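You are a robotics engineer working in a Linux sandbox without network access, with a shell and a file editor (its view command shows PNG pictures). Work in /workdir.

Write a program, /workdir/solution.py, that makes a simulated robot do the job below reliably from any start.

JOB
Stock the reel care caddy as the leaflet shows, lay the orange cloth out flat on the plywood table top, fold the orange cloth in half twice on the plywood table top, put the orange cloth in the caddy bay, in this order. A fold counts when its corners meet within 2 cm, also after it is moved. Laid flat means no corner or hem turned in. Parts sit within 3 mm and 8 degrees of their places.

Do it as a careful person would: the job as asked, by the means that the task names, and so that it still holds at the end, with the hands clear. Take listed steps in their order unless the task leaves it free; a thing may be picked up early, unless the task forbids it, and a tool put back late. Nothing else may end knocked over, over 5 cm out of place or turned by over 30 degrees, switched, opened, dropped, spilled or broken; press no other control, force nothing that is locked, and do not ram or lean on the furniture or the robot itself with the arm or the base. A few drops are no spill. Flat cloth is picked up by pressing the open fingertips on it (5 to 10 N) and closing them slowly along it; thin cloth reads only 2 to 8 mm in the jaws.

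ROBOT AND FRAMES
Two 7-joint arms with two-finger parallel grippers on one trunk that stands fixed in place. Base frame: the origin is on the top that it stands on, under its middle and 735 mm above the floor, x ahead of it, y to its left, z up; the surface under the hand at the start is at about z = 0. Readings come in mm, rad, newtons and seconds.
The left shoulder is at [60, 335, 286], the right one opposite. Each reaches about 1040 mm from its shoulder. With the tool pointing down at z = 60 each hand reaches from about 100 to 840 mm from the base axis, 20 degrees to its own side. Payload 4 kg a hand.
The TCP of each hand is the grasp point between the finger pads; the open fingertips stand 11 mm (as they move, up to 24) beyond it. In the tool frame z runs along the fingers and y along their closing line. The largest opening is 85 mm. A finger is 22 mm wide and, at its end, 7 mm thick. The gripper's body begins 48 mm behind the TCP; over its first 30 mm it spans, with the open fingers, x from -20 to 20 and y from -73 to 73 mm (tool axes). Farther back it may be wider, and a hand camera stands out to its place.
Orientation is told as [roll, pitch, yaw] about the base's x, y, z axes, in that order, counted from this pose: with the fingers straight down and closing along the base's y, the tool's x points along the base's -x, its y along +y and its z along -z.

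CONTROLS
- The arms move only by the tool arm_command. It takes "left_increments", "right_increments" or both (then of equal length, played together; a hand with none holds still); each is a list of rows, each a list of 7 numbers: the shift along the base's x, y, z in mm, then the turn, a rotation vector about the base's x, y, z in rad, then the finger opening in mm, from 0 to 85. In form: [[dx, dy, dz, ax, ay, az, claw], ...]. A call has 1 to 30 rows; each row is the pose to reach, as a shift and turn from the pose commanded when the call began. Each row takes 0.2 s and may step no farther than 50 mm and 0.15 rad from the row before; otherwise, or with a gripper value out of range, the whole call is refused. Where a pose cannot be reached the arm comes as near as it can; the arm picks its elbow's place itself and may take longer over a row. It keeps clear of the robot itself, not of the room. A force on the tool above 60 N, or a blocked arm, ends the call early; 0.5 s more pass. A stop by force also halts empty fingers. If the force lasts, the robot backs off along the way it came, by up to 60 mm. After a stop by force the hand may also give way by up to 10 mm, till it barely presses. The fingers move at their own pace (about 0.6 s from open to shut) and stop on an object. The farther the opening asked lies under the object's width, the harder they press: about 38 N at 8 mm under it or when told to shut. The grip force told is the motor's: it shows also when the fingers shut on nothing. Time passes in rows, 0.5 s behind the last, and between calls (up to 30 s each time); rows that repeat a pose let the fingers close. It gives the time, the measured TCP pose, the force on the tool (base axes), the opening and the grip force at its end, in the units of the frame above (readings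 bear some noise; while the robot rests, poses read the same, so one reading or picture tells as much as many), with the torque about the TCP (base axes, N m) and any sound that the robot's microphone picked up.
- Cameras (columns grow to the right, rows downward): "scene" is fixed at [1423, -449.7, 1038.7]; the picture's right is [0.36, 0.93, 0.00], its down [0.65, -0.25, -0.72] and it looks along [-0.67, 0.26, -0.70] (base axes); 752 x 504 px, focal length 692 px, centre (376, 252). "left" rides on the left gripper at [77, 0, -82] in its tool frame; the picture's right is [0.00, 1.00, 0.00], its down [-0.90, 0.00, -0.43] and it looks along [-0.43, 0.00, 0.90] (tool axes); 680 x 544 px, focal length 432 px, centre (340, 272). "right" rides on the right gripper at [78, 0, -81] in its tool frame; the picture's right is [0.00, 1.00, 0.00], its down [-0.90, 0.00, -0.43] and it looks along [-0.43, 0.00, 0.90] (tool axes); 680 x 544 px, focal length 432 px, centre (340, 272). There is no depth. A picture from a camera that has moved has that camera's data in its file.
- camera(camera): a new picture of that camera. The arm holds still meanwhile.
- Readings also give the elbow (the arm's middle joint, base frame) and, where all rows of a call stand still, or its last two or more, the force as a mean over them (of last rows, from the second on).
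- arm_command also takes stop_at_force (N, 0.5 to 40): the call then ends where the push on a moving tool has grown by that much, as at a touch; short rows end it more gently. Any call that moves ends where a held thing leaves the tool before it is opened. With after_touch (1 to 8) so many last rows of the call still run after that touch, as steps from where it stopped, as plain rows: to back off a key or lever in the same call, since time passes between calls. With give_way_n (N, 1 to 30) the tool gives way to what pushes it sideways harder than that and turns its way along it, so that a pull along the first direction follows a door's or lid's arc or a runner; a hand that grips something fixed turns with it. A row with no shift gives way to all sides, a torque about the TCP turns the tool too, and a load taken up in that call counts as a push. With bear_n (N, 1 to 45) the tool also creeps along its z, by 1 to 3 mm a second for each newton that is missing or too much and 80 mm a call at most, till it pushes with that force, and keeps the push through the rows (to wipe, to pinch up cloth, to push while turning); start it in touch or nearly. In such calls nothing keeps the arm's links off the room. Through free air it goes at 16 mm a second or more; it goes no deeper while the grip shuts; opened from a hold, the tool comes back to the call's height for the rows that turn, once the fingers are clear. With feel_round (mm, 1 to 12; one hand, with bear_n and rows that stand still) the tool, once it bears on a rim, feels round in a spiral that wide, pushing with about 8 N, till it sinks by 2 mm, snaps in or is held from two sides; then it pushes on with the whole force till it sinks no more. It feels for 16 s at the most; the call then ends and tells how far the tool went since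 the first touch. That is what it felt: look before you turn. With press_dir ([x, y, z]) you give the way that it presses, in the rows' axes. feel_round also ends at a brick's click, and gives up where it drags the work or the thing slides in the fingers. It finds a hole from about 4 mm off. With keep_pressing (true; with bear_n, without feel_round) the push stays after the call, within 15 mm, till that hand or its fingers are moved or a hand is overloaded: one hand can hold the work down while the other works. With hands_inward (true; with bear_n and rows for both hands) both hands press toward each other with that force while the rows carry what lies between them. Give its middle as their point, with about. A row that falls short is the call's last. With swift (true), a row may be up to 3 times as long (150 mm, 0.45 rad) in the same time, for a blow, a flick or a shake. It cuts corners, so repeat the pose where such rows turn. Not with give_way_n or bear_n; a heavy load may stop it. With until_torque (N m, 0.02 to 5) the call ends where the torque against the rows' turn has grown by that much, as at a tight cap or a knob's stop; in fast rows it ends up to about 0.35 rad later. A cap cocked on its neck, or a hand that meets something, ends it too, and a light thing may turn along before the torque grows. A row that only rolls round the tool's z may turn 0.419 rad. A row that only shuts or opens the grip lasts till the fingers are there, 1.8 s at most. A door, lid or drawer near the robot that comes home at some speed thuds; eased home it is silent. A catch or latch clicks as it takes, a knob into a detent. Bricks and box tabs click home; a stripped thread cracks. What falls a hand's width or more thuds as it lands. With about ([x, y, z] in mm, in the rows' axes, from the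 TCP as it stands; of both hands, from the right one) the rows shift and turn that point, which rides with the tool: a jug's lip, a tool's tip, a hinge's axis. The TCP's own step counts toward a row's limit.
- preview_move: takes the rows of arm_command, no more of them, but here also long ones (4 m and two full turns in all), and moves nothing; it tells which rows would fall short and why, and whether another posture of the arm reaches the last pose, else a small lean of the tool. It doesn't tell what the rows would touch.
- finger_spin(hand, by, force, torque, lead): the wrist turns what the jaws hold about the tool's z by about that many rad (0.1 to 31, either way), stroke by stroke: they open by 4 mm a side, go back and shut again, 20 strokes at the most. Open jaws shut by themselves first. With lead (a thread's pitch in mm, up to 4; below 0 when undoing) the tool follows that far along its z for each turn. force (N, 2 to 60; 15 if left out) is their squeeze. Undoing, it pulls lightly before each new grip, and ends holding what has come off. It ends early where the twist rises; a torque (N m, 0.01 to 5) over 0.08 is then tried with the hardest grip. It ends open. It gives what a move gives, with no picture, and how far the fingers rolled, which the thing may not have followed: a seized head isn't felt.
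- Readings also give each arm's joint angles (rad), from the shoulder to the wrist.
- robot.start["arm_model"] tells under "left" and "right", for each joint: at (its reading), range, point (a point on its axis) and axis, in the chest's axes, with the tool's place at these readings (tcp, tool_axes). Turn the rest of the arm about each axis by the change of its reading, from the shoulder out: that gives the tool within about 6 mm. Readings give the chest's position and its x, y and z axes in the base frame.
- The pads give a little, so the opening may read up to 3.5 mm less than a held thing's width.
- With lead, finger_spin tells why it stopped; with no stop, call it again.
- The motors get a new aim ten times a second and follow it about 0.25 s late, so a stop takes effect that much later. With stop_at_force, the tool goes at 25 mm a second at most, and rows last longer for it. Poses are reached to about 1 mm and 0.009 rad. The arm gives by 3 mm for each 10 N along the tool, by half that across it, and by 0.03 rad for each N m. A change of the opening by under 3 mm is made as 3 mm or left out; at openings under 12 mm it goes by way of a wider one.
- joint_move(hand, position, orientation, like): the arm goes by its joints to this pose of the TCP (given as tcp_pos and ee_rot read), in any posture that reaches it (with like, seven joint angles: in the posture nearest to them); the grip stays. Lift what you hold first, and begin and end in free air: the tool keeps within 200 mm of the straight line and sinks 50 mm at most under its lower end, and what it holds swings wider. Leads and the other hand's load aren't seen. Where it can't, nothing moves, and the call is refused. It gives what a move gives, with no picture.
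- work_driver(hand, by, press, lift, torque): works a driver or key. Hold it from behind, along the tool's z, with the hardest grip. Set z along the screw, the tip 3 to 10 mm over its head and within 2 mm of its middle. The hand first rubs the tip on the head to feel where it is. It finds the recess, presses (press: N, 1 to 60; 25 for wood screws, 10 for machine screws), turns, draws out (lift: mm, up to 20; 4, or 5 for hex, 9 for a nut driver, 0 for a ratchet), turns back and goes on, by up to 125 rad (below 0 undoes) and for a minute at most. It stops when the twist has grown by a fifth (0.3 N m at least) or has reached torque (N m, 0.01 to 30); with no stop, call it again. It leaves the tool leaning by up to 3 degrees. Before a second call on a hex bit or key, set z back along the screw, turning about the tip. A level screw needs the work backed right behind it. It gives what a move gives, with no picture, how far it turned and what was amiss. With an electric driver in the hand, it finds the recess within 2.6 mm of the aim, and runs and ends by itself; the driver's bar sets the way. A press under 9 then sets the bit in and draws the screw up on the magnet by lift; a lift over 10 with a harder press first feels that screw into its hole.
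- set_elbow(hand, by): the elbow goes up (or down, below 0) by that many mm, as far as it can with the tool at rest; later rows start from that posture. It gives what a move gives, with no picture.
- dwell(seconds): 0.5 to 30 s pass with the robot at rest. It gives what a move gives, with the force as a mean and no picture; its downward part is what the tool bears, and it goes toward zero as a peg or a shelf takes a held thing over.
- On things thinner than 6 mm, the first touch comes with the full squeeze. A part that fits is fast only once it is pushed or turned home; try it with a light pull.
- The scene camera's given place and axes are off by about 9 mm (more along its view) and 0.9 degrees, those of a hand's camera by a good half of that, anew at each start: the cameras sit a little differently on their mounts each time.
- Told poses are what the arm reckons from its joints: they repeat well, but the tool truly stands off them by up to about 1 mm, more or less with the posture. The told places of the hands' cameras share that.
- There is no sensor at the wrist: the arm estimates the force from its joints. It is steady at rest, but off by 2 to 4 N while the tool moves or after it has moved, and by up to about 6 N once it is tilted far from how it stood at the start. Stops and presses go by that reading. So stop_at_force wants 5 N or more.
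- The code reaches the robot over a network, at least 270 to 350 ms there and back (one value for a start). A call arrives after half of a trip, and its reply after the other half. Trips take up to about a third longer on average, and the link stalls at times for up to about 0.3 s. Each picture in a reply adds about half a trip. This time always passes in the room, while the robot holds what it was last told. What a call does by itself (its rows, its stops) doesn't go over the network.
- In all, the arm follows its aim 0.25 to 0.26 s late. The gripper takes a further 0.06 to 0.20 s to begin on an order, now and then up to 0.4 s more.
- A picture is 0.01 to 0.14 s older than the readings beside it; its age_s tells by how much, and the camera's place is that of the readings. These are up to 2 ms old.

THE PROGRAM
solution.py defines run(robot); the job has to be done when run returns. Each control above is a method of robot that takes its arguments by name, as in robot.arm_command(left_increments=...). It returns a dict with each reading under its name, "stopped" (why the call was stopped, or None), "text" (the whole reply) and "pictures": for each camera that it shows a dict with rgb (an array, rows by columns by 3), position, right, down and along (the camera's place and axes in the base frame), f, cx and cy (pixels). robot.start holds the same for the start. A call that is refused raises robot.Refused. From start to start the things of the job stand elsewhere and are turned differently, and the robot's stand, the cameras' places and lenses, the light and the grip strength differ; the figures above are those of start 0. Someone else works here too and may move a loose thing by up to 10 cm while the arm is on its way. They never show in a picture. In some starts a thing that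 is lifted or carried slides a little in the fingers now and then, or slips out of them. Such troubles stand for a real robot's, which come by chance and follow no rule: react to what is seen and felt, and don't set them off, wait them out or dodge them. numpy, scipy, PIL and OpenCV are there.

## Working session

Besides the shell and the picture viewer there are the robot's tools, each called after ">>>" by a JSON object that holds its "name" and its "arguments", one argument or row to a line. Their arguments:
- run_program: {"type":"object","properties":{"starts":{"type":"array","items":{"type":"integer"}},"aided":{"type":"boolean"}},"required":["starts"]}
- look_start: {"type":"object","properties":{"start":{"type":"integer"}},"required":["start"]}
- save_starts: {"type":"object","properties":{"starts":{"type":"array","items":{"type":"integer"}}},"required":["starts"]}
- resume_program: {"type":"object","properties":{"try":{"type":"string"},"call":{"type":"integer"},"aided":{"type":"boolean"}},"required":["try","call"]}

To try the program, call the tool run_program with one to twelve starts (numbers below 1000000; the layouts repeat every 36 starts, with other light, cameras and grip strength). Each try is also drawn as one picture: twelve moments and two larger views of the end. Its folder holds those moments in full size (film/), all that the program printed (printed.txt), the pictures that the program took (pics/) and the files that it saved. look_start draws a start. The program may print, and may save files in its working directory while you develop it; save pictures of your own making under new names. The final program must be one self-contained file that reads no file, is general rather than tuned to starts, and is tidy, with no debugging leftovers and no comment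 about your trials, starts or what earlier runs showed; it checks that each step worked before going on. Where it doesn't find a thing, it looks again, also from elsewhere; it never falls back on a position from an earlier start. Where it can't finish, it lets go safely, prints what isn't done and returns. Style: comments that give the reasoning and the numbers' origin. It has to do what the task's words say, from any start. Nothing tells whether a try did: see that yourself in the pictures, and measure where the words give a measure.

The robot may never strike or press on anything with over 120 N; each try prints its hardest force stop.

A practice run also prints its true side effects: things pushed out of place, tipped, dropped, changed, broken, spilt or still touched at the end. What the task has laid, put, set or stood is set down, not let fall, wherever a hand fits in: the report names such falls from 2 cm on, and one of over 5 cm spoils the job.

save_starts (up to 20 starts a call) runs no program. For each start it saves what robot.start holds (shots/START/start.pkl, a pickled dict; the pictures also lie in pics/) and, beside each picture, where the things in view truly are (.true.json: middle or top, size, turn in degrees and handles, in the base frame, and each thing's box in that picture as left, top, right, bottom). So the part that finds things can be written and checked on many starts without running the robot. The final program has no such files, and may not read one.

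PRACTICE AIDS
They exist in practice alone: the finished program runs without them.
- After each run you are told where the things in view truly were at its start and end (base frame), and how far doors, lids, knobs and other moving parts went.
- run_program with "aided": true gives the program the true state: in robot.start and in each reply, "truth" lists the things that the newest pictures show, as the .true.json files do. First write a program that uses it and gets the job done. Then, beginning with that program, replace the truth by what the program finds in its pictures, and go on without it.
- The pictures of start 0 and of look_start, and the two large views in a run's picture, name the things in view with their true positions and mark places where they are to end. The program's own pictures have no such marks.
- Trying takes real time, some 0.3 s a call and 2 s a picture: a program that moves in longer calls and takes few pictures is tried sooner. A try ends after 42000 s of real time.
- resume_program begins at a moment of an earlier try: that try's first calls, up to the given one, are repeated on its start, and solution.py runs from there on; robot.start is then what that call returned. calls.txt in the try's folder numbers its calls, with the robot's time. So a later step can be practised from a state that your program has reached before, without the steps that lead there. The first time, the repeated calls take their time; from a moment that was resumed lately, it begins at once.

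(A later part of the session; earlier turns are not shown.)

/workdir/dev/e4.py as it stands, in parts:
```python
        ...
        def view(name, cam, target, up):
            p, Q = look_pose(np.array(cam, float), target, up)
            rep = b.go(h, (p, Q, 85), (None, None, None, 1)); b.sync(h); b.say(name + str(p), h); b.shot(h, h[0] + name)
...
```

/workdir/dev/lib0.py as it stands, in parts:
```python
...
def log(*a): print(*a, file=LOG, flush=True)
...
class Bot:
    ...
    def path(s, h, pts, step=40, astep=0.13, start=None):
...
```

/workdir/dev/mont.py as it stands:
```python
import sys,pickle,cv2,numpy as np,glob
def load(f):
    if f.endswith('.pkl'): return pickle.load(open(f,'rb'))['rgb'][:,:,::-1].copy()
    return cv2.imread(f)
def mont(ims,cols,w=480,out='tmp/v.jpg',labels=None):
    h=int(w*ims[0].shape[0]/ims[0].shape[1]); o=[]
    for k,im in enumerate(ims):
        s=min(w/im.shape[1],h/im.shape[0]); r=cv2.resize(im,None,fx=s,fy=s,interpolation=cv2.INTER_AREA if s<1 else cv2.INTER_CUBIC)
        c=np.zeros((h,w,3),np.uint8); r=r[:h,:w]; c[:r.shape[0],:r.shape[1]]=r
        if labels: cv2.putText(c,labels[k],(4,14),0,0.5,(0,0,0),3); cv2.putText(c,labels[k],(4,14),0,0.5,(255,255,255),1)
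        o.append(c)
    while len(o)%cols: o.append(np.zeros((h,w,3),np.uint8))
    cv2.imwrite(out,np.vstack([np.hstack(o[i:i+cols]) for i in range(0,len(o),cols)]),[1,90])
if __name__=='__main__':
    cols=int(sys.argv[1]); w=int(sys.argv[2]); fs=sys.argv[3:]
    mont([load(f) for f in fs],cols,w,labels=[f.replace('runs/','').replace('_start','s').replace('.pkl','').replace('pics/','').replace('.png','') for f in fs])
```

>>> {"name": "run_program", "arguments": {
  "starts": [1,3,5,31,34],
  "aided": true
}}

```text
start 1: the program ran to its end; ended at 75 s after 32 calls; force stops 0; side effects: none; picture: runs/007_start1/film.png
truly, at the start (base frame, mm): grease jar middle [310.0, -206.0, 32.0], turned -3.0 degrees; polish jar middle [211.0, -107.0, 36.0], turned -87.0 degrees; cleaner bottle middle [258.0, -159.0, 52.0], turned -45.0 degrees; reel oil bottle middle [388.0, -164.0, 49.0], turned 12.0 degrees; swab tube middle [296.0, -76.0, 49.0], turned -64.0 degrees; wax stick middle [250.0, -33.0, 40.0], turned -102.0 degrees; graphite tube middle [344.0, -118.0, 46.0], turned -26.0 degrees; orange cloth middle [638.0, -416.0, 19.0], its own corners [[525.0, -418.0, 3.0], [619.0, -446.0, 1.0], [632.0, -518.0, 20.0], [703.0, -278.0, 1.0]], 30% lying open; plywood table top top [313.0, -104.0, 0.0], turned -45.0 degrees; caddy bay top [295.0, -122.0, 8.0], turned -45.0 degrees; caddy leaflet middle [479.0, 113.0, 133.0], turned -42.0 degrees; reel care caddy middle [313.0, -104.0, 14.0], turned -45.0 degrees
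truly, at the end (base frame, mm): grease jar middle [310.0, -206.0, 32.0], turned -3.0 degrees; polish jar middle [211.0, -107.0, 36.0], turned -87.0 degrees; cleaner bottle middle [258.0, -159.0, 52.0], turned -45.0 degrees; reel oil bottle middle [388.0, -164.0, 49.0], turned 12.0 degrees; swab tube middle [296.0, -76.0, 49.0], turned -64.0 degrees; wax stick middle [250.0, -33.0, 40.0], turned -102.0 degrees; graphite tube middle [344.0, -118.0, 46.0], turned -26.0 degrees; orange cloth middle [638.0, -416.0, 19.0], its own corners [[525.0, -418.0, 3.0], [619.0, -446.0, 1.0], [632.0, -518.0, 20.0], [703.0, -278.0, 1.0]], 30% lying open; plywood table top top [313.0, -104.0, 0.0], turned -45.0 degrees; caddy bay top [295.0, -122.0, 8.0], turned -45.0 degrees

start 3: the program ran to its end; ended at 70 s after 32 calls; force stops 0; side effects: none; picture: runs/007_start3/film.png
truly, at the start (base frame, mm): grease jar middle [515.0, -77.0, 32.0], turned 42.0 degrees; polish jar middle [375.0, -77.0, 36.0], turned -42.0 degrees; cleaner bottle middle [445.0, -80.0, 52.0], turned 0.0 degrees; reel oil bottle middle [540.0, 8.0, 49.0], turned 57.0 degrees; swab tube middle [413.0, 6.0, 49.0], turned -19.0 degrees; wax stick middle [350.0, 3.0, 40.0], turned -57.0 degrees; graphite tube middle [477.0, 10.0, 46.0], turned 19.0 degrees; orange cloth middle [885.0, 43.0, 22.0], its own corners [[837.0, -48.0, 8.0], [886.0, 22.0, 1.0], [945.0, 14.0, 1.0], [793.0, 123.0, 1.0]], 24% lying open; plywood table top top [445.0, -2.0, 0.0], turned 0.0 degrees; caddy bay top [445.0, -28.0, 8.0], turned 0.0 degrees; caddy leaflet middle [464.0, 256.0, 133.0], turned 0.0 degrees; reel care caddy middle [445.0, -2.0, 14.0], turned 0.0 degrees
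truly, at the end (base frame, mm): grease jar middle [515.0, -77.0, 32.0], turned 42.0 degrees; polish jar middle [375.0, -77.0, 36.0], turned -42.0 degrees; cleaner bottle middle [445.0, -80.0, 52.0], turned 0.0 degrees; reel oil bottle middle [540.0, 8.0, 49.0], turned 57.0 degrees; swab tube middle [413.0, 6.0, 49.0], turned -19.0 degrees; wax stick middle [350.0, 3.0, 40.0], turned -57.0 degrees; graphite tube middle [477.0, 10.0, 46.0], turned 19.0 degrees; orange cloth middle [885.0, 43.0, 22.0], its own corners [[837.0, -48.0, 8.0], [886.0, 22.0, 1.0], [945.0, 14.0, 1.0], [793.0, 123.0, 1.0]], 24% lying open; plywood table top top [445.0, -2.0, 0.0], turned 0.0 degrees; caddy bay top [445.0, -28.0, 8.0], turned 0.0 degrees; caddy leaflet middle [464.0, 256.0, 133.0], turned 0.0 degrees

start 5: the program ran to its end; ended at 72 s after 32 calls; force stops 0; side effects: none; picture: runs/007_start5/film.png
truly, at the start (base frame, mm): grease jar middle [465.0, -77.0, 32.0], turned 42.0 degrees; polish jar middle [325.0, -77.0, 36.0], turned -42.0 degrees; cleaner bottle middle [395.0, -80.0, 52.0], turned 0.0 degrees; reel oil bottle middle [490.0, 8.0, 49.0], turned 57.0 degrees; swab tube middle [363.0, 6.0, 49.0], turned -19.0 degrees; wax stick middle [300.0, 3.0, 40.0], turned -57.0 degrees; graphite tube middle [427.0, 10.0, 46.0], turned 19.0 degrees; orange cloth middle [814.0, 4.0, 20.0], its own corners [[729.0, -65.0, 2.0], [802.0, -36.0, 1.0], [938.0, -69.0, 25.0], [774.0, 142.0, 1.0]], 33% lying open; plywood table top top [395.0, -2.0, 0.0], turned 0.0 degrees; caddy bay top [395.0, -28.0, 8.0], turned 0.0 degrees; caddy leaflet middle [419.0, 267.0, 133.0], turned 3.0 degrees; reel care caddy middle [395.0, -2.0, 14.0], turned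 0.0 degrees
truly, at the end (base frame, mm): grease jar middle [465.0, -77.0, 32.0], turned 42.0 degrees; polish jar middle [325.0, -77.0, 36.0], turned -42.0 degrees; cleaner bottle middle [395.0, -80.0, 52.0], turned 0.0 degrees; reel oil bottle middle [490.0, 8.0, 49.0], turned 57.0 degrees; swab tube middle [363.0, 6.0, 49.0], turned -19.0 degrees; wax stick middle [300.0, 3.0, 40.0], turned -57.0 degrees; graphite tube middle [427.0, 10.0, 46.0], turned 19.0 degrees; orange cloth middle [814.0, 4.0, 20.0], its own corners [[729.0, -65.0, 2.0], [802.0, -36.0, 1.0], [938.0, -69.0, 25.0], [774.0, 142.0, 1.0]], 33% lying open; plywood table top top [395.0, -2.0, 0.0], turned 0.0 degrees; caddy bay top [395.0, -28.0, 8.0], turned 0.0 degrees; caddy leaflet middle [419.0, 267.0, 133.0], turned 3.0 degrees

start 31: the program ran to its end; ended at 71 s after 32 calls; force stops 0; side effects: none; picture: runs/007_start31/film.png
truly, at the start (base frame, mm): grease jar middle [274.0, -312.0, 32.0], turned -3.0 degrees; polish jar middle [175.0, -214.0, 36.0], turned -87.0 degrees; cleaner bottle middle [223.0, -265.0, 52.0], turned -45.0 degrees; reel oil bottle middle [352.0, -270.0, 49.0], turned 12.0 degrees; swab tube middle [261.0, -182.0, 49.0], turned -64.0 degrees; wax stick middle [214.0, -139.0, 40.0], turned -102.0 degrees; graphite tube middle [309.0, -224.0, 46.0], turned -26.0 degrees; orange cloth middle [617.0, -481.0, 22.0], its own corners [[520.0, -480.0, 7.0], [599.0, -493.0, 1.0], [615.0, -552.0, 10.0], [647.0, -352.0, 1.0]], 26% lying open; plywood table top top [278.0, -210.0, 0.0], turned -45.0 degrees; caddy bay top [260.0, -228.0, 8.0], turned -45.0 degrees; caddy leaflet middle [469.0, -18.0, 133.0], turned -40.0 degrees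; reel care caddy middle [278.0, -210.0, 14.0], turned -45.0 degrees
truly, at the end (base frame, mm): grease jar middle [274.0, -312.0, 32.0], turned -3.0 degrees; polish jar middle [175.0, -214.0, 36.0], turned -87.0 degrees; cleaner bottle middle [223.0, -265.0, 52.0], turned -45.0 degrees; reel oil bottle middle [352.0, -270.0, 49.0], turned 12.0 degrees; swab tube middle [261.0, -182.0, 49.0], turned -64.0 degrees; wax stick middle [214.0, -139.0, 40.0], turned -102.0 degrees; graphite tube middle [309.0, -224.0, 46.0], turned -26.0 degrees; orange cloth middle [617.0, -481.0, 22.0], its own corners [[520.0, -480.0, 7.0], [599.0, -493.0, 1.0], [615.0, -552.0, 10.0], [647.0, -352.0, 1.0]], 26% lying open; plywood table top top [278.0, -210.0, 0.0], turned -45.0 degrees; caddy bay top [260.0, -228.0, 8.0], turned -45.0 degrees

start 34: the program ran to its end; ended at 73 s after 32 calls; force stops 0; side effects: none; picture: runs/007_start34/film.png
truly, at the start (base frame, mm): grease jar middle [515.0, -77.0, 32.0], turned 42.0 degrees; polish jar middle [375.0, -77.0, 36.0], turned -42.0 degrees; cleaner bottle middle [445.0, -80.0, 52.0], turned 0.0 degrees; reel oil bottle middle [540.0, 8.0, 49.0], turned 57.0 degrees; swab tube middle [413.0, 6.0, 49.0], turned -19.0 degrees; wax stick middle [350.0, 3.0, 40.0], turned -57.0 degrees; graphite tube middle [477.0, 10.0, 46.0], turned 19.0 degrees; orange cloth middle [891.0, -26.0, 23.0], its own corners [[812.0, -93.0, 6.0], [902.0, -53.0, 1.0], [958.0, -106.0, 2.0], [838.0, 85.0, 1.0]], 22% lying open; plywood table top top [445.0, -2.0, 0.0], turned 0.0 degrees; caddy bay top [445.0, -28.0, 8.0], turned 0.0 degrees; caddy leaflet middle [463.0, 273.0, 133.0], turned -2.0 degrees; reel care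 caddy middle [445.0, -2.0, 14.0], turned 0.0 degrees
truly, at the end (base frame, mm): grease jar middle [515.0, -77.0, 32.0], turned 42.0 degrees; polish jar middle [375.0, -77.0, 36.0], turned -42.0 degrees; cleaner bottle middle [445.0, -80.0, 52.0], turned 0.0 degrees; reel oil bottle middle [540.0, 8.0, 49.0], turned 57.0 degrees; swab tube middle [413.0, 6.0, 49.0], turned -19.0 degrees; wax stick middle [350.0, 3.0, 40.0], turned -57.0 degrees; graphite tube middle [477.0, 10.0, 46.0], turned 19.0 degrees; orange cloth middle [891.0, -26.0, 23.0], its own corners [[812.0, -93.0, 6.0], [902.0, -53.0, 1.0], [958.0, -106.0, 2.0], [838.0, 85.0, 1.0]], 22% lying open; plywood table top top [445.0, -2.0, 0.0], turned 0.0 degrees; caddy bay top [445.0, -28.0, 8.0], turned 0.0 degrees; caddy leaflet middle [463.0, 273.0, 133.0], turned -2.0 degrees
```

```bash
cd /workdir; cat runs/007_start31/log.txt | cut -c1-230; python3 dev/mont.py 6 330 runs/007_start{31,34}/{rov,rc0,rc1,rc2,lov,lc0,lc2,h0,h1,h2,h3,h4}.pkl
```

```text
[22s real, 8.7s] park: pos [380.1 400.2 449.8] cmd [380.1 400.2 449.8] rpy [   0.     0.1 -179.9] F [1.2, -0.6, 1.4] w 85.3 0.1 q [-0.07, 0.037, 0.161, 1.365, -0.007, 1.738, 0.227] stop 
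[44s real, 17.8s] park: pos [ 379.8 -399.8  449.9] cmd [ 379.8 -399.8  449.9] rpy [   0.    0. -180.] F [-1.3, -0.4, -1.5] w 85.3 0.0 q [-0.026, 0.037, 0.204, 1.365, -0.007, 1.742, 0.23] stop 
[50s real, 20.8s] ov[389.5 -63.7 455.1]: pos [389.  -63.5 455.3] cmd [389.  -63.5 455.3] rpy [   2.2   22.2 -179.2] F [-0.3, -1.5, -0.2] w 85.3 0.1 q [0.546, 0.106, -0.422, 1.356, 0.38, 1.492, -0.949] stop 
[59s real, 23.7s] c0[ 313.  -158.7  243. ]: pos [ 313.4 -159.5  242.6] cmd [ 313.4 -159.5  242.6] rpy [ -1.6   4.5 142.5] F [-0.4, 0.2, 0.8] w 85.3 0.1 q [0.382, 0.049, -0.286, 2.04, 0.099, 1.011, -1.372] stop 
[71s real, 27.2s] c1[ 316.7 -169.4  307.6]: pos [ 317.3 -169.   307.8] cmd [ 317.3 -169.   307.8] rpy [  -0.6    8.7 -147.1] F [-1.8, -1.9, 0.8] w 85.3 0.1 q [0.346, -0.103, -0.171, 1.963, -0.04, 1.127, 0.073] stop 
[80s real, 30.7s] c2[ 325.7 -179.9  214.6]: pos [ 325.3 -179.7  214.4] cmd [ 325.3 -179.7  214.4] rpy [  1.5   2.9 -77.2] F [-1.3, -0.6, 0.4] w 85.3 0.1 q [0.346, 0.091, -0.131, 2.098, -0.04, 0.916, 1.34] stop 
[92s real, 34.8s] parked: pos [ 379.9 -400.3  450.4] cmd [ 379.9 -400.3  450.4] rpy [  0.3   0.3 179.9] F [-0.4, 1.1, -1.3] w 85.3 0.1 q [-0.014, 0.033, 0.213, 1.367, -0.003, 1.737, 0.227] stop 
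[100s real, 38.2s] ov[389.5 -63.7 455.1]: pos [389.4 -64.2 455.5] cmd [389.4 -64.2 455.5] rpy [   2.2   22.2 -179. ] F [-1.6, 0.6, 0.5] w 85.3 0.0 q [0.799, 0.344, -0.433, 1.068, 0.489, 1.571, -1.157] stop 
[116s real, 43.3s] c0[ 329.9 -157.5  245.2]: pos [ 329.6 -157.   245. ] cmd [ 329.6 -157.   245. ] rpy [ 0.2  2.8 47.1] F [-0.6, 0.4, 0.8] w 85.3 0.1 q [0.628, 0.785, -0.899, 1.152, 0.552, 1.428, 0.894] stop 
[127s real, 46.8s] c1[ 319.2 -160.6  309.5]: pos [ 319.6 -160.6  309.7] cmd [ 319.6 -160.6  309.7] rpy [ -1.6   6.8 117.2] F [0.0, 0.7, 1.2] w 85.3 0.0 q [0.766, 0.588, -0.635, 1.157, 0.394, 1.388, -0.255] stop 
[137s real, 50.3s] c2[ 307.7 -167.5  214.1]: pos [ 307.7 -167.7  214.1] cmd [ 307.7 -167.7  214.1] rpy [  -1.3    3.5 -172.5] F [-0.2, 1.0, 1.4] w 85.3 0.0 q [0.991, 0.681, -0.293, 1.213, 0.258, 1.288, -1.428] stop 
[146s real, 53.5s] hover: pos [ 249.1 -181.2  230.1] cmd [ 249.1 -181.2  230.1] rpy [  0.    0.  134.9] F [-0.6, 0.1, 0.1] w 85.3 0.1 q [0.927, 0.684, -0.557, 1.225, 0.353, 1.325, -0.677] stop 
[154s real, 56.1s] hover: pos [ 275.1 -312.9  129.9] cmd [ 275.1 -312.9  129.9] rpy [  0.    0.  134.9] F [-0.6, 0.1, 0.6] w 85.3 0.1 q [1.121, 1.103, -0.463, 0.658, 0.414, 1.44, -0.614] stop 
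[161s real, 58.7s] hover: pos [ 214.5 -138.9  129.4] cmd [ 214.5 -138.9  129.4] rpy [  0.    0.1 135. ] F [0.4, -0.9, -0.8] w 85.3 0.1 q [0.925, 0.686, -0.531, 1.592, 0.398, 0.972, -0.798] stop 
[168s real, 61.0s] hover: pos [ 308.7 -224.2  130.2] cmd [ 308.7 -224.2  130.2] rpy [  0.   -0.1 134.9] F [-0.7, -1.1, 0.3] w 85.3 0.1 q [0.92, 0.92, -0.518, 1.098, 0.431, 1.227, -0.62] stop 
[178s real, 63.1s] hover: pos [ 352.4 -135.6  130.3] cmd [ 352.4 -135.6  130.3] rpy [  0.1   0.  135. ] F [-0.6, -1.2, 0.8] w 85.3 0.1 q [0.724, 0.794, -0.529, 1.367, 0.417, 1.089, -0.529] stop 
[197s real, 70.4s] parked: pos [380.3 399.7 449.8] cmd [380.3 399.7 449.8] rpy [   0.2   -0.1 -179.8] F [-0.9, -0.4, -0.1] w 85.3 0.0 q [-0.258, 0.047, -0.042, 1.354, 0.0, 1.744, 0.213] stop 
```

View /workdir/tmp/v.jpg

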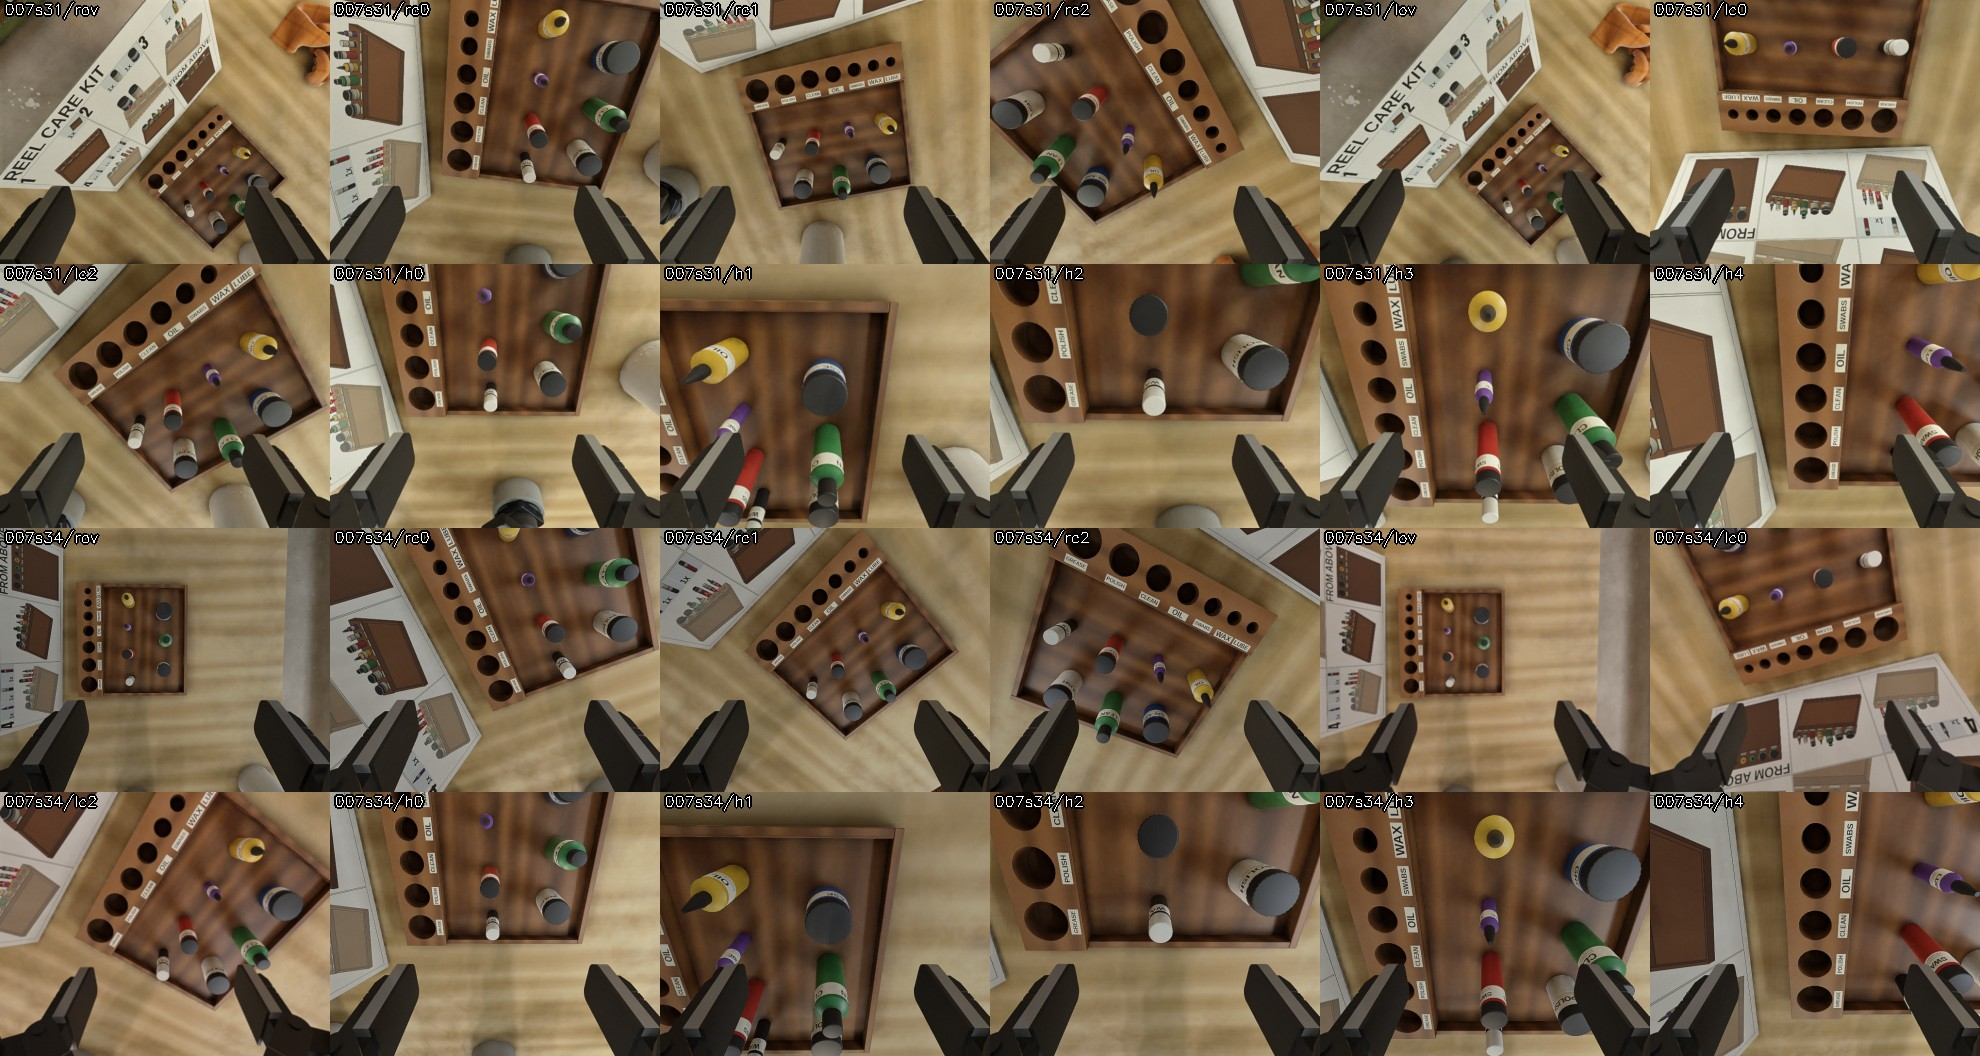

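```bash
cd /workdir; cat > dev/vis1.py <<'EOF'
import numpy as np, cv2
from scipy.optimize import least_squares
from scipy.ndimage import map_coordinates, gaussian_filter1d
from scipy.spatial.transform import Rotation as Rot
HOLE_U = np.array([-108, -59.7, -16.1, 23.5, 58.8, 90.7, 118.5]); HOLE_V = 108.2
HOLE_D = np.array([39.4, 34.4, 30.4, 26.4, 22.4, 18.4, 15.4])
LABEL_V, LABEL_SIZE, RACK_Z = 82.0, np.array([25.5, 9.6]), 28.0
def turn(a):
    c, s = np.cos(a), np.sin(a)
    return np.array([[c, -s, 0], [s, c, 0], [0, 0, 1.0]])
class View:
    def __init__(self, pic, mount=np.zeros(6)):
        self.rgb = pic['rgb']; self.f = pic['f']; self.c = np.array([pic['cx'], pic['cy']]) - 0.5
        self.told = np.array(pic['position'], float), Rot.from_matrix(np.column_stack([pic['right'], pic['down'], pic['along']])).as_matrix()
        self.place(mount)
        self.log = np.log(cv2.GaussianBlur(self.rgb.astype(np.float32), (0, 0), 0.8) + 6)
        self.grey = self.log.mean(2)
    def place(self, mount):
        p, R = self.told
        self.p, self.R = p + R @ mount[:3], R @ Rot.from_rotvec(mount[3:]).as_matrix()
        return self
    def project(self, P):
        q = (np.asarray(P, float) - self.p) @ self.R
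        return self.c + self.f * q[..., :2] / np.maximum(q[..., 2:], 1e-3)
    def on_plane(self, uv, z):
        uv = np.asarray(uv, float); d = np.concatenate([(uv - self.c) / self.f, np.ones(uv.shape[:-1] + (1,))], -1) @ self.R.T
        return self.p + d * ((z - self.p[2]) / d[..., 2:])
    def sees(self, uv):
        u, v = uv[..., 0], uv[..., 1]; h, w = self.grey.shape
        side = np.abs(u - w / 2)
        finger = (v > 305) & (side > 110) & (side < 215 + 1.0 * (v - 305)) | (v > 520)
        return (u > 3) & (u < w - 4) & (v > 3) & (v < h - 4) & ~finger
    def sample(self, image, uv):
        flat = uv.reshape(-1, 2).astype(np.float32); n = len(flat)
        flat = np.resize(flat, ((n + 999) // 1000, 1000, 2))
        out = cv2.remap(image, flat, None, cv2.INTER_LINEAR, borderMode=cv2.BORDER_REPLICATE)
        return out.reshape((-1,) + image.shape[2:])[:n].reshape(uv.shape[:-1] + image.shape[2:])
def grid(centre, half, step, z):
    x, y = np.meshgrid(np.arange(-half[0], half[0] + 1e-6, step), np.arange(-half[1], half[1] + 1e-6, step))
    return np.stack([x + centre[0], y + centre[1], np.full_like(x, z)], -1)
def find_rack(view, centre, half, angles):
    step = 2.5
    G = grid(centre, (half, half), step, RACK_Z); uv = view.project(G)
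    top = view.sample(view.grey, uv); top = top - cv2.GaussianBlur(top, (0, 0), 8); top[~view.sees(uv)] = 0
    T = grid((0, 0), (140, 140), step, 0); best = (-1,)
    for a in angles:
        u, v, _ = np.moveaxis(T @ turn(a), -1, 0); v = v + 105
        du = np.abs(u[..., None] - HOLE_U)
        hole = (np.hypot(du, v[..., None] - HOLE_V) < HOLE_D / 2).any(-1)
        label = (du < LABEL_SIZE[0] / 2).any(-1) & (np.abs(v - LABEL_V) < LABEL_SIZE[1] / 2)
        rack = (np.abs(u) < 137) & (np.abs(v - 105) < 28)
        t = label * 1.0 - hole; t = (t - t[rack].mean()) * rack
        t, rack = t.astype(np.float32), rack.astype(np.float32)
        num = cv2.matchTemplate(top, t, cv2.TM_CCORR); en = cv2.matchTemplate(top * top, rack, cv2.TM_CCORR)
        s = num / np.sqrt((np.maximum(en, 0) + 0.01 * rack.sum()) * (t * t).sum())
        j, i = np.unravel_index(s.argmax(), s.shape)
        if s[j, i] > best[0]:
            mid = G[j + len(T) // 2, i + len(T) // 2] - turn(a) @ [0, 105, 0]
            best = s[j, i], np.array([mid[0], mid[1], a])
    return best
def rack_edges(hu=None, hv=None, hd=None, lv=None, ls=None):
    hu = HOLE_U if hu is None else hu; hv = hv or HOLE_V; hd = HOLE_D if hd is None else hd; lv = lv or LABEL_V; ls = LABEL_SIZE if ls is None else ls
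    P, N = [], []
    a = np.arange(24) * np.pi / 12; ring = np.column_stack([np.cos(a), np.sin(a)])
    for u, d in zip(hu, hd):
        P.append([u, hv] + ring * d / 2); N.append(ring)
        for s in (-1, 1):
            P.append([[u + k * 4.5, lv + s * ls[1] / 2] for k in range(-2, 3)]); N.append([[0, -s]] * 5)
            P.append([[u + s * ls[0] / 2, lv + k * 2.5] for k in (-1, 1)]); N.append([[-s, 0]] * 2)
    P, N = np.vstack(P), np.vstack(N)
    return np.column_stack([P, np.full(len(P), RACK_Z)]), np.column_stack([N, np.zeros(len(N))])
def to_base(pose, P): return np.asarray(P, float) @ turn(pose[2]).T + [pose[0], pose[1], 0]
def measure_edges(view, pose, reach):
    P, N = rack_edges(); uv = view.project(to_base(pose, P))
    d = view.project(to_base(pose, P + N)) - uv
    t = view.project(to_base(pose, P + N[:, [1, 0, 2]] * [1, -1, 0])) - uv
    n = t[:, ::-1] * [1, -1]; n *= (np.sign((n * d).sum(1)) / np.linalg.norm(n, axis=1))[:, None]
    k = np.linspace(-1, 1, 41) * max(2.5, reach * np.linalg.norm(d, axis=1).mean())
    prof = np.exp(view.sample(view.grey, uv[:, None] + k[:, None] * n[:, None]) * 0.7)
    g = gaussian_filter1d(prof, 0.6 / (k[1] - k[0]), axis=1, order=1, mode='nearest') / (k[1] - k[0])
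    i = g.argmax(1); ok = (i > 0) & (i < 40) & view.sees(uv) & (g.max(1) > 0.04 * prof.mean(1))
    i = np.clip(i, 1, 39); r = np.arange(len(i)); a, b, c = g[r, i - 1], g[r, i], g[r, i + 1]
    off = k[i] + (k[1] - k[0]) * 0.5 * (a - c) / np.minimum(a - 2 * b + c, -1e-9)
    return np.flatnonzero(ok), (uv + off[:, None] * n)[ok], n[ok]
def misfit(view, pose, edges, P=None):
    i, uv, n = edges; P = rack_edges()[0] if P is None else P
    return ((view.project(to_base(pose, P[i])) - uv) * n).sum(1)
def settle_rack(view, pose):
    """in-plane pose and height offset that fit this one view"""
    x = np.r_[pose, 0.0]; p0 = view.p.copy(); P = rack_edges()[0]
    for reach in (4, 2.5, 1.2):
        e = measure_edges(view, x, reach)
        def res(x):
            view.p = p0 + [0, 0, x[3]]
            return misfit(view, x, e, P)
        x = least_squares(res, x, loss='soft_l1', f_scale=0.5, x_scale=[1, 1, .01, 1]).x; r = res(x)
    view.p = p0
    return x, e, (np.abs(r) < 1).sum() / len(P)
EOF
cat > dev/t1.py <<'EOF'
import sys; sys.path.insert(0,'dev')
from vis1 import *
import pickle,time
np.set_printoptions(precision=2,suppress=True,linewidth=170)
data=[]
for s in (1,3,5,31,34):
    for h in 'rl':
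        v=View(pickle.load(open(f'runs/007_start{s}/{h}ov.pkl','rb'))); t=time.time()
        sc,pose=find_rack(v,(400,-60),450,np.radians(np.arange(0,360,4))); t=time.time()-t
        out=[]; vs=[]
        for n in ('ov','c0','c1','c2'):
            v=View(pickle.load(open(f'runs/007_start{s}/{h}{n}.pkl','rb')))
            sc2,p2=find_rack(v,to_base(pose,[0,105,0]),175,pose[2]+np.radians([-4,-2,0,2,4]))
            x,e,q=settle_rack(v,p2); out.append('%.2f %.2f %s'%(sc2,q,x)); vs.append((v,e))
        print(s,h,'%.2f %.1fs'%(sc,t),pose,out)
        data.append((s,h,x[:3],vs))
# bundle with free model
def unpack(z): return dict(hu=z[:7],hv=z[7],hd=z[8:15],lv=z[15],ls=z[16:18])
truth={1:(313.2,-103.6,-np.pi/4),3:(445,-2,0),5:(395,-2,0),31:(277.8,-209.7,-np.pi/4),34:(445,-2,0)}
z0=np.r_[HOLE_U,HOLE_V,HOLE_D,LABEL_V,LABEL_SIZE,np.zeros(6*len(data))]
def res(z):
    P=rack_edges(**unpack(z))[0]; r=[]
    for k,(s,h,pose,vs) in enumerate(data):
        m=z[18+6*k:24+6*k]
        for v,e in vs[1:]: r.append(misfit(v.place(m),truth[s],e,P))
    return np.concatenate(r)
o=least_squares(res,z0,loss='soft_l1',f_scale=.5,x_scale='jac')
print(unpack(o.x),np.median(np.abs(o.fun))); print(o.x[18:].reshape(-1,6)*[1,1,1,57.3,57.3,57.3])
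EOF
python3 dev/t1.py
```

```text
1 r 0.81 0.4s [ 304.56 -115.53    5.52] ['0.81 0.96 [ 303.24 -113.2     5.5    -3.  ]', '0.81 0.89 [ 305.14 -107.7     5.5    -5.51]', '0.83 0.97 [ 314.05 -115.1     5.5    -4.39]', '0.75 0.80 [ 323.1  -106.89    5.5    -6.67]']
1 l 0.75 0.4s [ 317.06 -100.53    5.52] ['0.78 0.81 [315.25 -97.52   5.49   6.3 ]', '0.82 0.88 [ 318.44 -105.33    5.49    3.44]', '0.81 0.93 [318.1  -99.85   5.49   4.39]', '0.79 0.86 [311.69 -97.47   5.49   3.34]']
3 r 0.71 0.4s [447.5  -7.5   0. ] ['0.71 0.86 [447.39  -4.86   0.     7.46]', '0.79 1.00 [444.7   -4.19   0.     7.46]', '0.80 0.99 [446.84  -4.21   0.     7.31]', '0.76 0.99 [447.91  -2.26   0.     7.44]']
3 l 0.72 0.4s [450.  -5.   0.] ['0.72 0.83 [451.79  -7.55   0.01  -4.64]', '0.85 0.97 [440.23  -9.55   0.01  -5.58]', '0.85 0.96 [449.85 -10.99   0.01  -4.86]', '0.80 0.76 [453.9   -2.03   0.01  -5.06]']
5 r 0.63 0.4s [400.   0.   0.] ['0.63 0.71 [400.65   0.63  -0.    -0.15]', '0.82 0.97 [400.95  -1.92  -0.    -1.35]', '0.84 0.95 [396.14   2.54  -0.    -1.21]', '0.83 0.96 [390.25  -0.38  -0.    -1.56]']
5 l 0.62 0.4s [395.   -7.5   0. ] ['0.62 0.71 [396.06  -6.68   0.01   5.51]', '0.81 1.00 [391.98   0.55   0.     2.92]', '0.82 1.00 [392.06  -4.33   0.01   4.04]', '0.79 0.80 [394.95  -5.67   0.01   3.09]']
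31 r 0.81 0.4s [ 274.56 -210.53    5.52] ['0.81 1.00 [ 274.51 -207.27    5.5   -10.36]', '0.77 0.86 [ 279.78 -209.02    5.5   -11.91]', '0.79 0.98 [ 275.71 -207.6     5.5   -11.63]', '0.70 0.84 [ 273.2  -208.91    5.5   -11.84]']
31 l 0.79 0.5s [ 282.06 -208.03    5.52] ['0.82 0.96 [ 279.38 -206.45    5.49   -2.73]', '0.84 0.98 [ 273.51 -211.87    5.49   -3.67]', '0.84 0.94 [ 279.39 -212.28    5.49   -3.65]', '0.83 0.85 [ 281.45 -207.3     5.49   -4.13]']
34 r 0.74 0.4s [450.    2.5   0. ] ['0.74 0.85 [449.4   -0.76  -0.   -11.36]', '0.82 0.98 [450.13  -6.37  -0.01  -8.63]', '0.81 1.00 [449.9    1.09  -0.01  -8.96]', '0.80 0.97 [444.13   4.48  -0.01  -8.67]']
34 l 0.71 0.4s [440.    2.5   0. ] ['0.71 0.77 [442.62   5.66   0.02  11.69]', '0.76 0.84 [452.49   4.84   0.01  10.23]', '0.79 0.90 [445.18   6.56   0.01  11.46]', '0.75 0.78 [438.9   -2.67   0.01   9.37]']
{'hu': array([-107.49,  -59.46,  -15.92,   23.58,   59.14,   90.65,  118.63]), 'hv': np.float64(107.7031643006166), 'hd': array([39.06, 33.85, 29.79, 25.76, 21.79, 17.86, 14.86]), 'lv': np.float64(81.84895473993532), 'ls': array([25.55,  9.56])} 0.4331059337924499
[[-6.16 -7.24  5.09  0.18 -0.31  0.15]
 [ 7.67  2.67 -0.95  0.36 -0.24 -0.25]
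 [-1.69  1.5  -6.68 -0.08 -0.11 -0.05]
 [-2.84 -0.48  6.8  -1.04 -0.31  0.38]
 [ 5.41  2.27  2.7  -0.25 -0.42 -0.31]
 [ 0.46 -3.63 -3.05 -0.52 -0.72  0.19]
 [ 4.1   0.28 11.5   0.63 -0.16 -0.01]
 [ 4.78  3.59  6.23  0.25 -0.56 -0.64]
 [-5.33  1.03 11.54 -0.28  0.71 -0.21]
 [-3.74 -1.49 -9.56  0.22  1.22  1.05]]
```

```bash
cd /workdir; cat > dev/t2.py <<'EOF'
import sys; sys.path.insert(0,'dev')
import vis1
from vis1 import *
import pickle,time,os
np.set_printoptions(precision=2,suppress=True,linewidth=170)
vis1.HOLE_U[:]=[-107,-59,-15.5,24,59.5,91,119]; vis1.HOLE_D[:]=[39,34,30,26,22,18,15]; vis1.HOLE_V=108.0
truth={1:(313.2,-103.6,-np.pi/4),3:(445,-2,0),5:(395,-2,0),31:(277.8,-209.7,-np.pi/4),34:(445,-2,0)}
P=rack_edges()[0]
for s in (1,3,5,31,34):
    for h in 'rl':
        vs=[]
        names=[h+n for n in ('ov','c0','c1','c2')]
        if (h=='r')==(s not in (1,31)): names+=['h0','h4']
        for n in names:
            v=View(pickle.load(open(f'runs/007_start{s}/{n}.pkl','rb')))
            sc2,p2=find_rack(v,to_base(truth[s],[0,105,0]),175,truth[s][2]+np.radians([-2,0,2]))
            x,e,q=settle_rack(v,p2); vs.append((v,e))
        for free in (0,1):
            def res(z):
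                r=[]
                for v,e in vs:
                    v.f=f0*(1+z[9]*free); r.append(misfit(v.place(z[3:9]),z[:3],e,P))
                return np.concatenate(r+[z[9:]])
            f0=vs[0][0].f
            o=least_squares(res,np.r_[truth[s],np.zeros(7)],loss='soft_l1',f_scale=.5,x_scale='jac')
            print(s,h,(o.x[:3]-truth[s])*[1,1,57.3],o.x[3:]*[1,1,1,57.3,57.3,57.3,100],'%.2f'%np.median(np.abs(o.fun)),end=' ')
            if not free:
                res(o.x); print([np.round(settle_rack(v,o.x[:3])[0][[0,1,3]]-[o.x[0],o.x[1],0],1).tolist() for v,e in vs[1:]])
            else: print()
EOF
python3 dev/t2.py
```

```text
1 r [ 0.35  0.4  -0.19] [-5.66 -4.77  4.22  0.66 -0.38  0.35  0.  ] 0.24 [[0.0, -0.0, -0.0], [-0.0, -0.0, 0.2], [-0.0, 0.0, -0.2]]
1 r [ 0.36  0.39 -0.18] [-5.67 -4.8   5.15  0.66 -0.37  0.35 -0.32] 0.23 
1 l [ 0.2   1.2  -0.03] [ 7.32 -1.27 -2.67 -0.37 -0.28 -0.34  0.  ] 0.30 [[0.0, -0.2, -0.1], [-0.0, -0.0, 0.3], [0.1, -0.0, 0.3], [0.0, 0.2, 0.3], [-0.0, 0.0, 0.0]]
1 l [ 0.2   1.2  -0.03] [ 7.33 -1.24 -2.9  -0.37 -0.28 -0.34  0.09] 0.30 
3 r [-0.05 -0.82 -0.07] [-2.45  2.32 -6.16  0.03  0.05  0.16  0.  ] 0.24 [[0.1, 0.1, 0.1], [-0.3, -0.1, -0.3], [0.0, 0.1, -0.0], [-0.0, 0.1, 0.1], [-0.0, -0.1, 0.0]]
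3 r [ 0.01 -0.78 -0.03] [-2.7   2.13 -4.9  -0.    0.1   0.13 -0.49] 0.22 
3 l [-0.66 -1.2  -0.22] [-1.84  1.67  8.33 -0.56 -0.45  0.61  0.  ] 0.30 [[-0.0, -0.1, -0.3], [-0.0, 0.0, 0.3], [0.0, -0.0, 0.2]]
3 l [-0.66 -1.2  -0.22] [-1.86  1.66  8.42 -0.57 -0.44  0.61 -0.03] 0.30 
5 r [-0.43 -0.92 -0.02] [ 3.68  2.01  3.6  -0.32 -0.12 -0.13  0.  ] 0.21 [[0.2, -0.1, -0.1], [-0.1, -0.1, 0.3], [0.1, 0.0, 0.1], [-0.2, 0.2, 0.4], [-0.0, 0.0, -0.1]]
5 r [-0.43 -0.92 -0.02] [ 3.65  1.99  3.76 -0.33 -0.11 -0.13 -0.06] 0.20 
5 l [-1.14 -0.06 -0.03] [-1.75 -3.75 -2.82 -0.59 -0.34  0.24  0.  ] 0.14 [[0.0, -0.1, -0.2], [-0.1, 0.1, 0.3], [-0.0, 0.0, 0.0]]
5 l [-1.14 -0.06 -0.03] [-1.79 -3.77 -2.61 -0.59 -0.33  0.23 -0.07] 0.15 
31 r [-1.52  0.09 -0.17] [ 2.45 -2.64 12.46  0.05  0.07  0.2   0.  ] 0.22 [[0.1, -0.0, -0.1], [-0.1, -0.2, 0.1], [-0.0, 0.1, -0.1]]
31 r [-1.5   0.11 -0.17] [ 2.67 -2.6  14.21  0.06  0.03  0.2  -0.61] 0.20 
31 l [-1.29  1.66 -0.13] [-0.45  2.19  6.38 -0.14  0.23 -0.39  0.  ] 0.28 [[0.0, 0.2, 0.3], [0.1, -0.0, 0.4], [-0.1, 0.0, 0.1], [0.2, 0.2, 0.5], [0.0, -0.1, -0.1]]
31 l [-1.3   1.66 -0.13] [-0.42  2.16  6.71 -0.15  0.22 -0.39 -0.13] 0.28 
34 r [-0.17  0.   -0.12] [-5.01  1.81 10.91 -0.13  0.63 -0.08  0.  ] 0.17 [[0.1, 0.1, -0.1], [-0.1, -0.0, 0.1], [-0.1, 0.0, -0.4], [-0.2, -0.0, 0.3], [-0.1, -0.0, 0.1]]
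34 r [-0.16  0.01 -0.11] [-5.06  1.75 11.2  -0.14  0.64 -0.08 -0.12] 0.17 
34 l [ 0.2   0.92 -0.14] [ -2.5   -4.69 -11.78  -0.35   0.87   1.09   0.  ] 0.44 [[-0.1, -0.1, -0.2], [0.0, 0.2, 0.2], [0.0, -0.0, -0.0]]
34 l [ 0.21  0.9  -0.1 ] [ -2.75  -4.82 -10.3   -0.38   0.93   1.05  -0.49] 0.44 
```

```bash
cd /workdir; cat > dev/t3.py <<'EOF'
import sys; sys.path.insert(0,'dev')
import vis1
from vis1 import *
import pickle
vis1.HOLE_U[:]=[-107,-59,-15.5,24,59.5,91,119]; vis1.HOLE_D[:]=[39,34,30,26,22,18,15]; vis1.HOLE_V=108.0
m=np.array([-5.01,1.81,10.91,-.13/57.3,.63/57.3,-.08/57.3]); pose=(444.83,-2,-.002)
C=[((70,-75),19,47),((-70,-75),16.5,55),((0,-78),14.5,87),((95,10),12.5,81),((-32,8),10.5,82),((-95,5),8.5,64),((32,12),7,75)]
rows=[]
for names in (['rc2','h1','h1','h1','h3','h3','h1'],['h4','h2','h4','rc2','h4','h2','h4']):
  row=[]
  for (c,r,h),n in zip(C,names):
    v=View(pickle.load(open(f'runs/007_start34/{n}.pkl','rb')),m)
    b=to_base(pose,[*c,8]); d=v.p-b; d[2]=0; d/=np.linalg.norm(d); t=np.array([-d[1],d[0],0])
    S,Z=np.meshgrid(np.arange(-27,27,.2),np.arange(100,-6,-.2))
    P=b+S[...,None]*t+Z[...,None]*[0,0,1]+np.sqrt(np.maximum(r*r-S*S,0))[...,None]*d
    im=v.sample(v.rgb,v.project(P))[:,:,::-1].copy()
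    for z in range(0,100,10): cv2.line(im,(0,int((100-z)*5)),(12,int((100-z)*5)),(0,255,255)); cv2.putText(im,str(z),(14,int((100-z)*5)+4),0,.4,(0,255,255))
    for s in (-r,r): cv2.line(im,(int((27+s)*5),0),(int((27+s)*5),529),(255,255,0))
    cv2.line(im,(0,int((100-h)*5)),(270,int((100-h)*5)),(255,0,255))
    row.append(im)
  rows.append(np.hstack(row))
cv2.imwrite('tmp/v.jpg',np.vstack(rows))
EOF
python3 dev/t3.py
```

```text
(no output)
```

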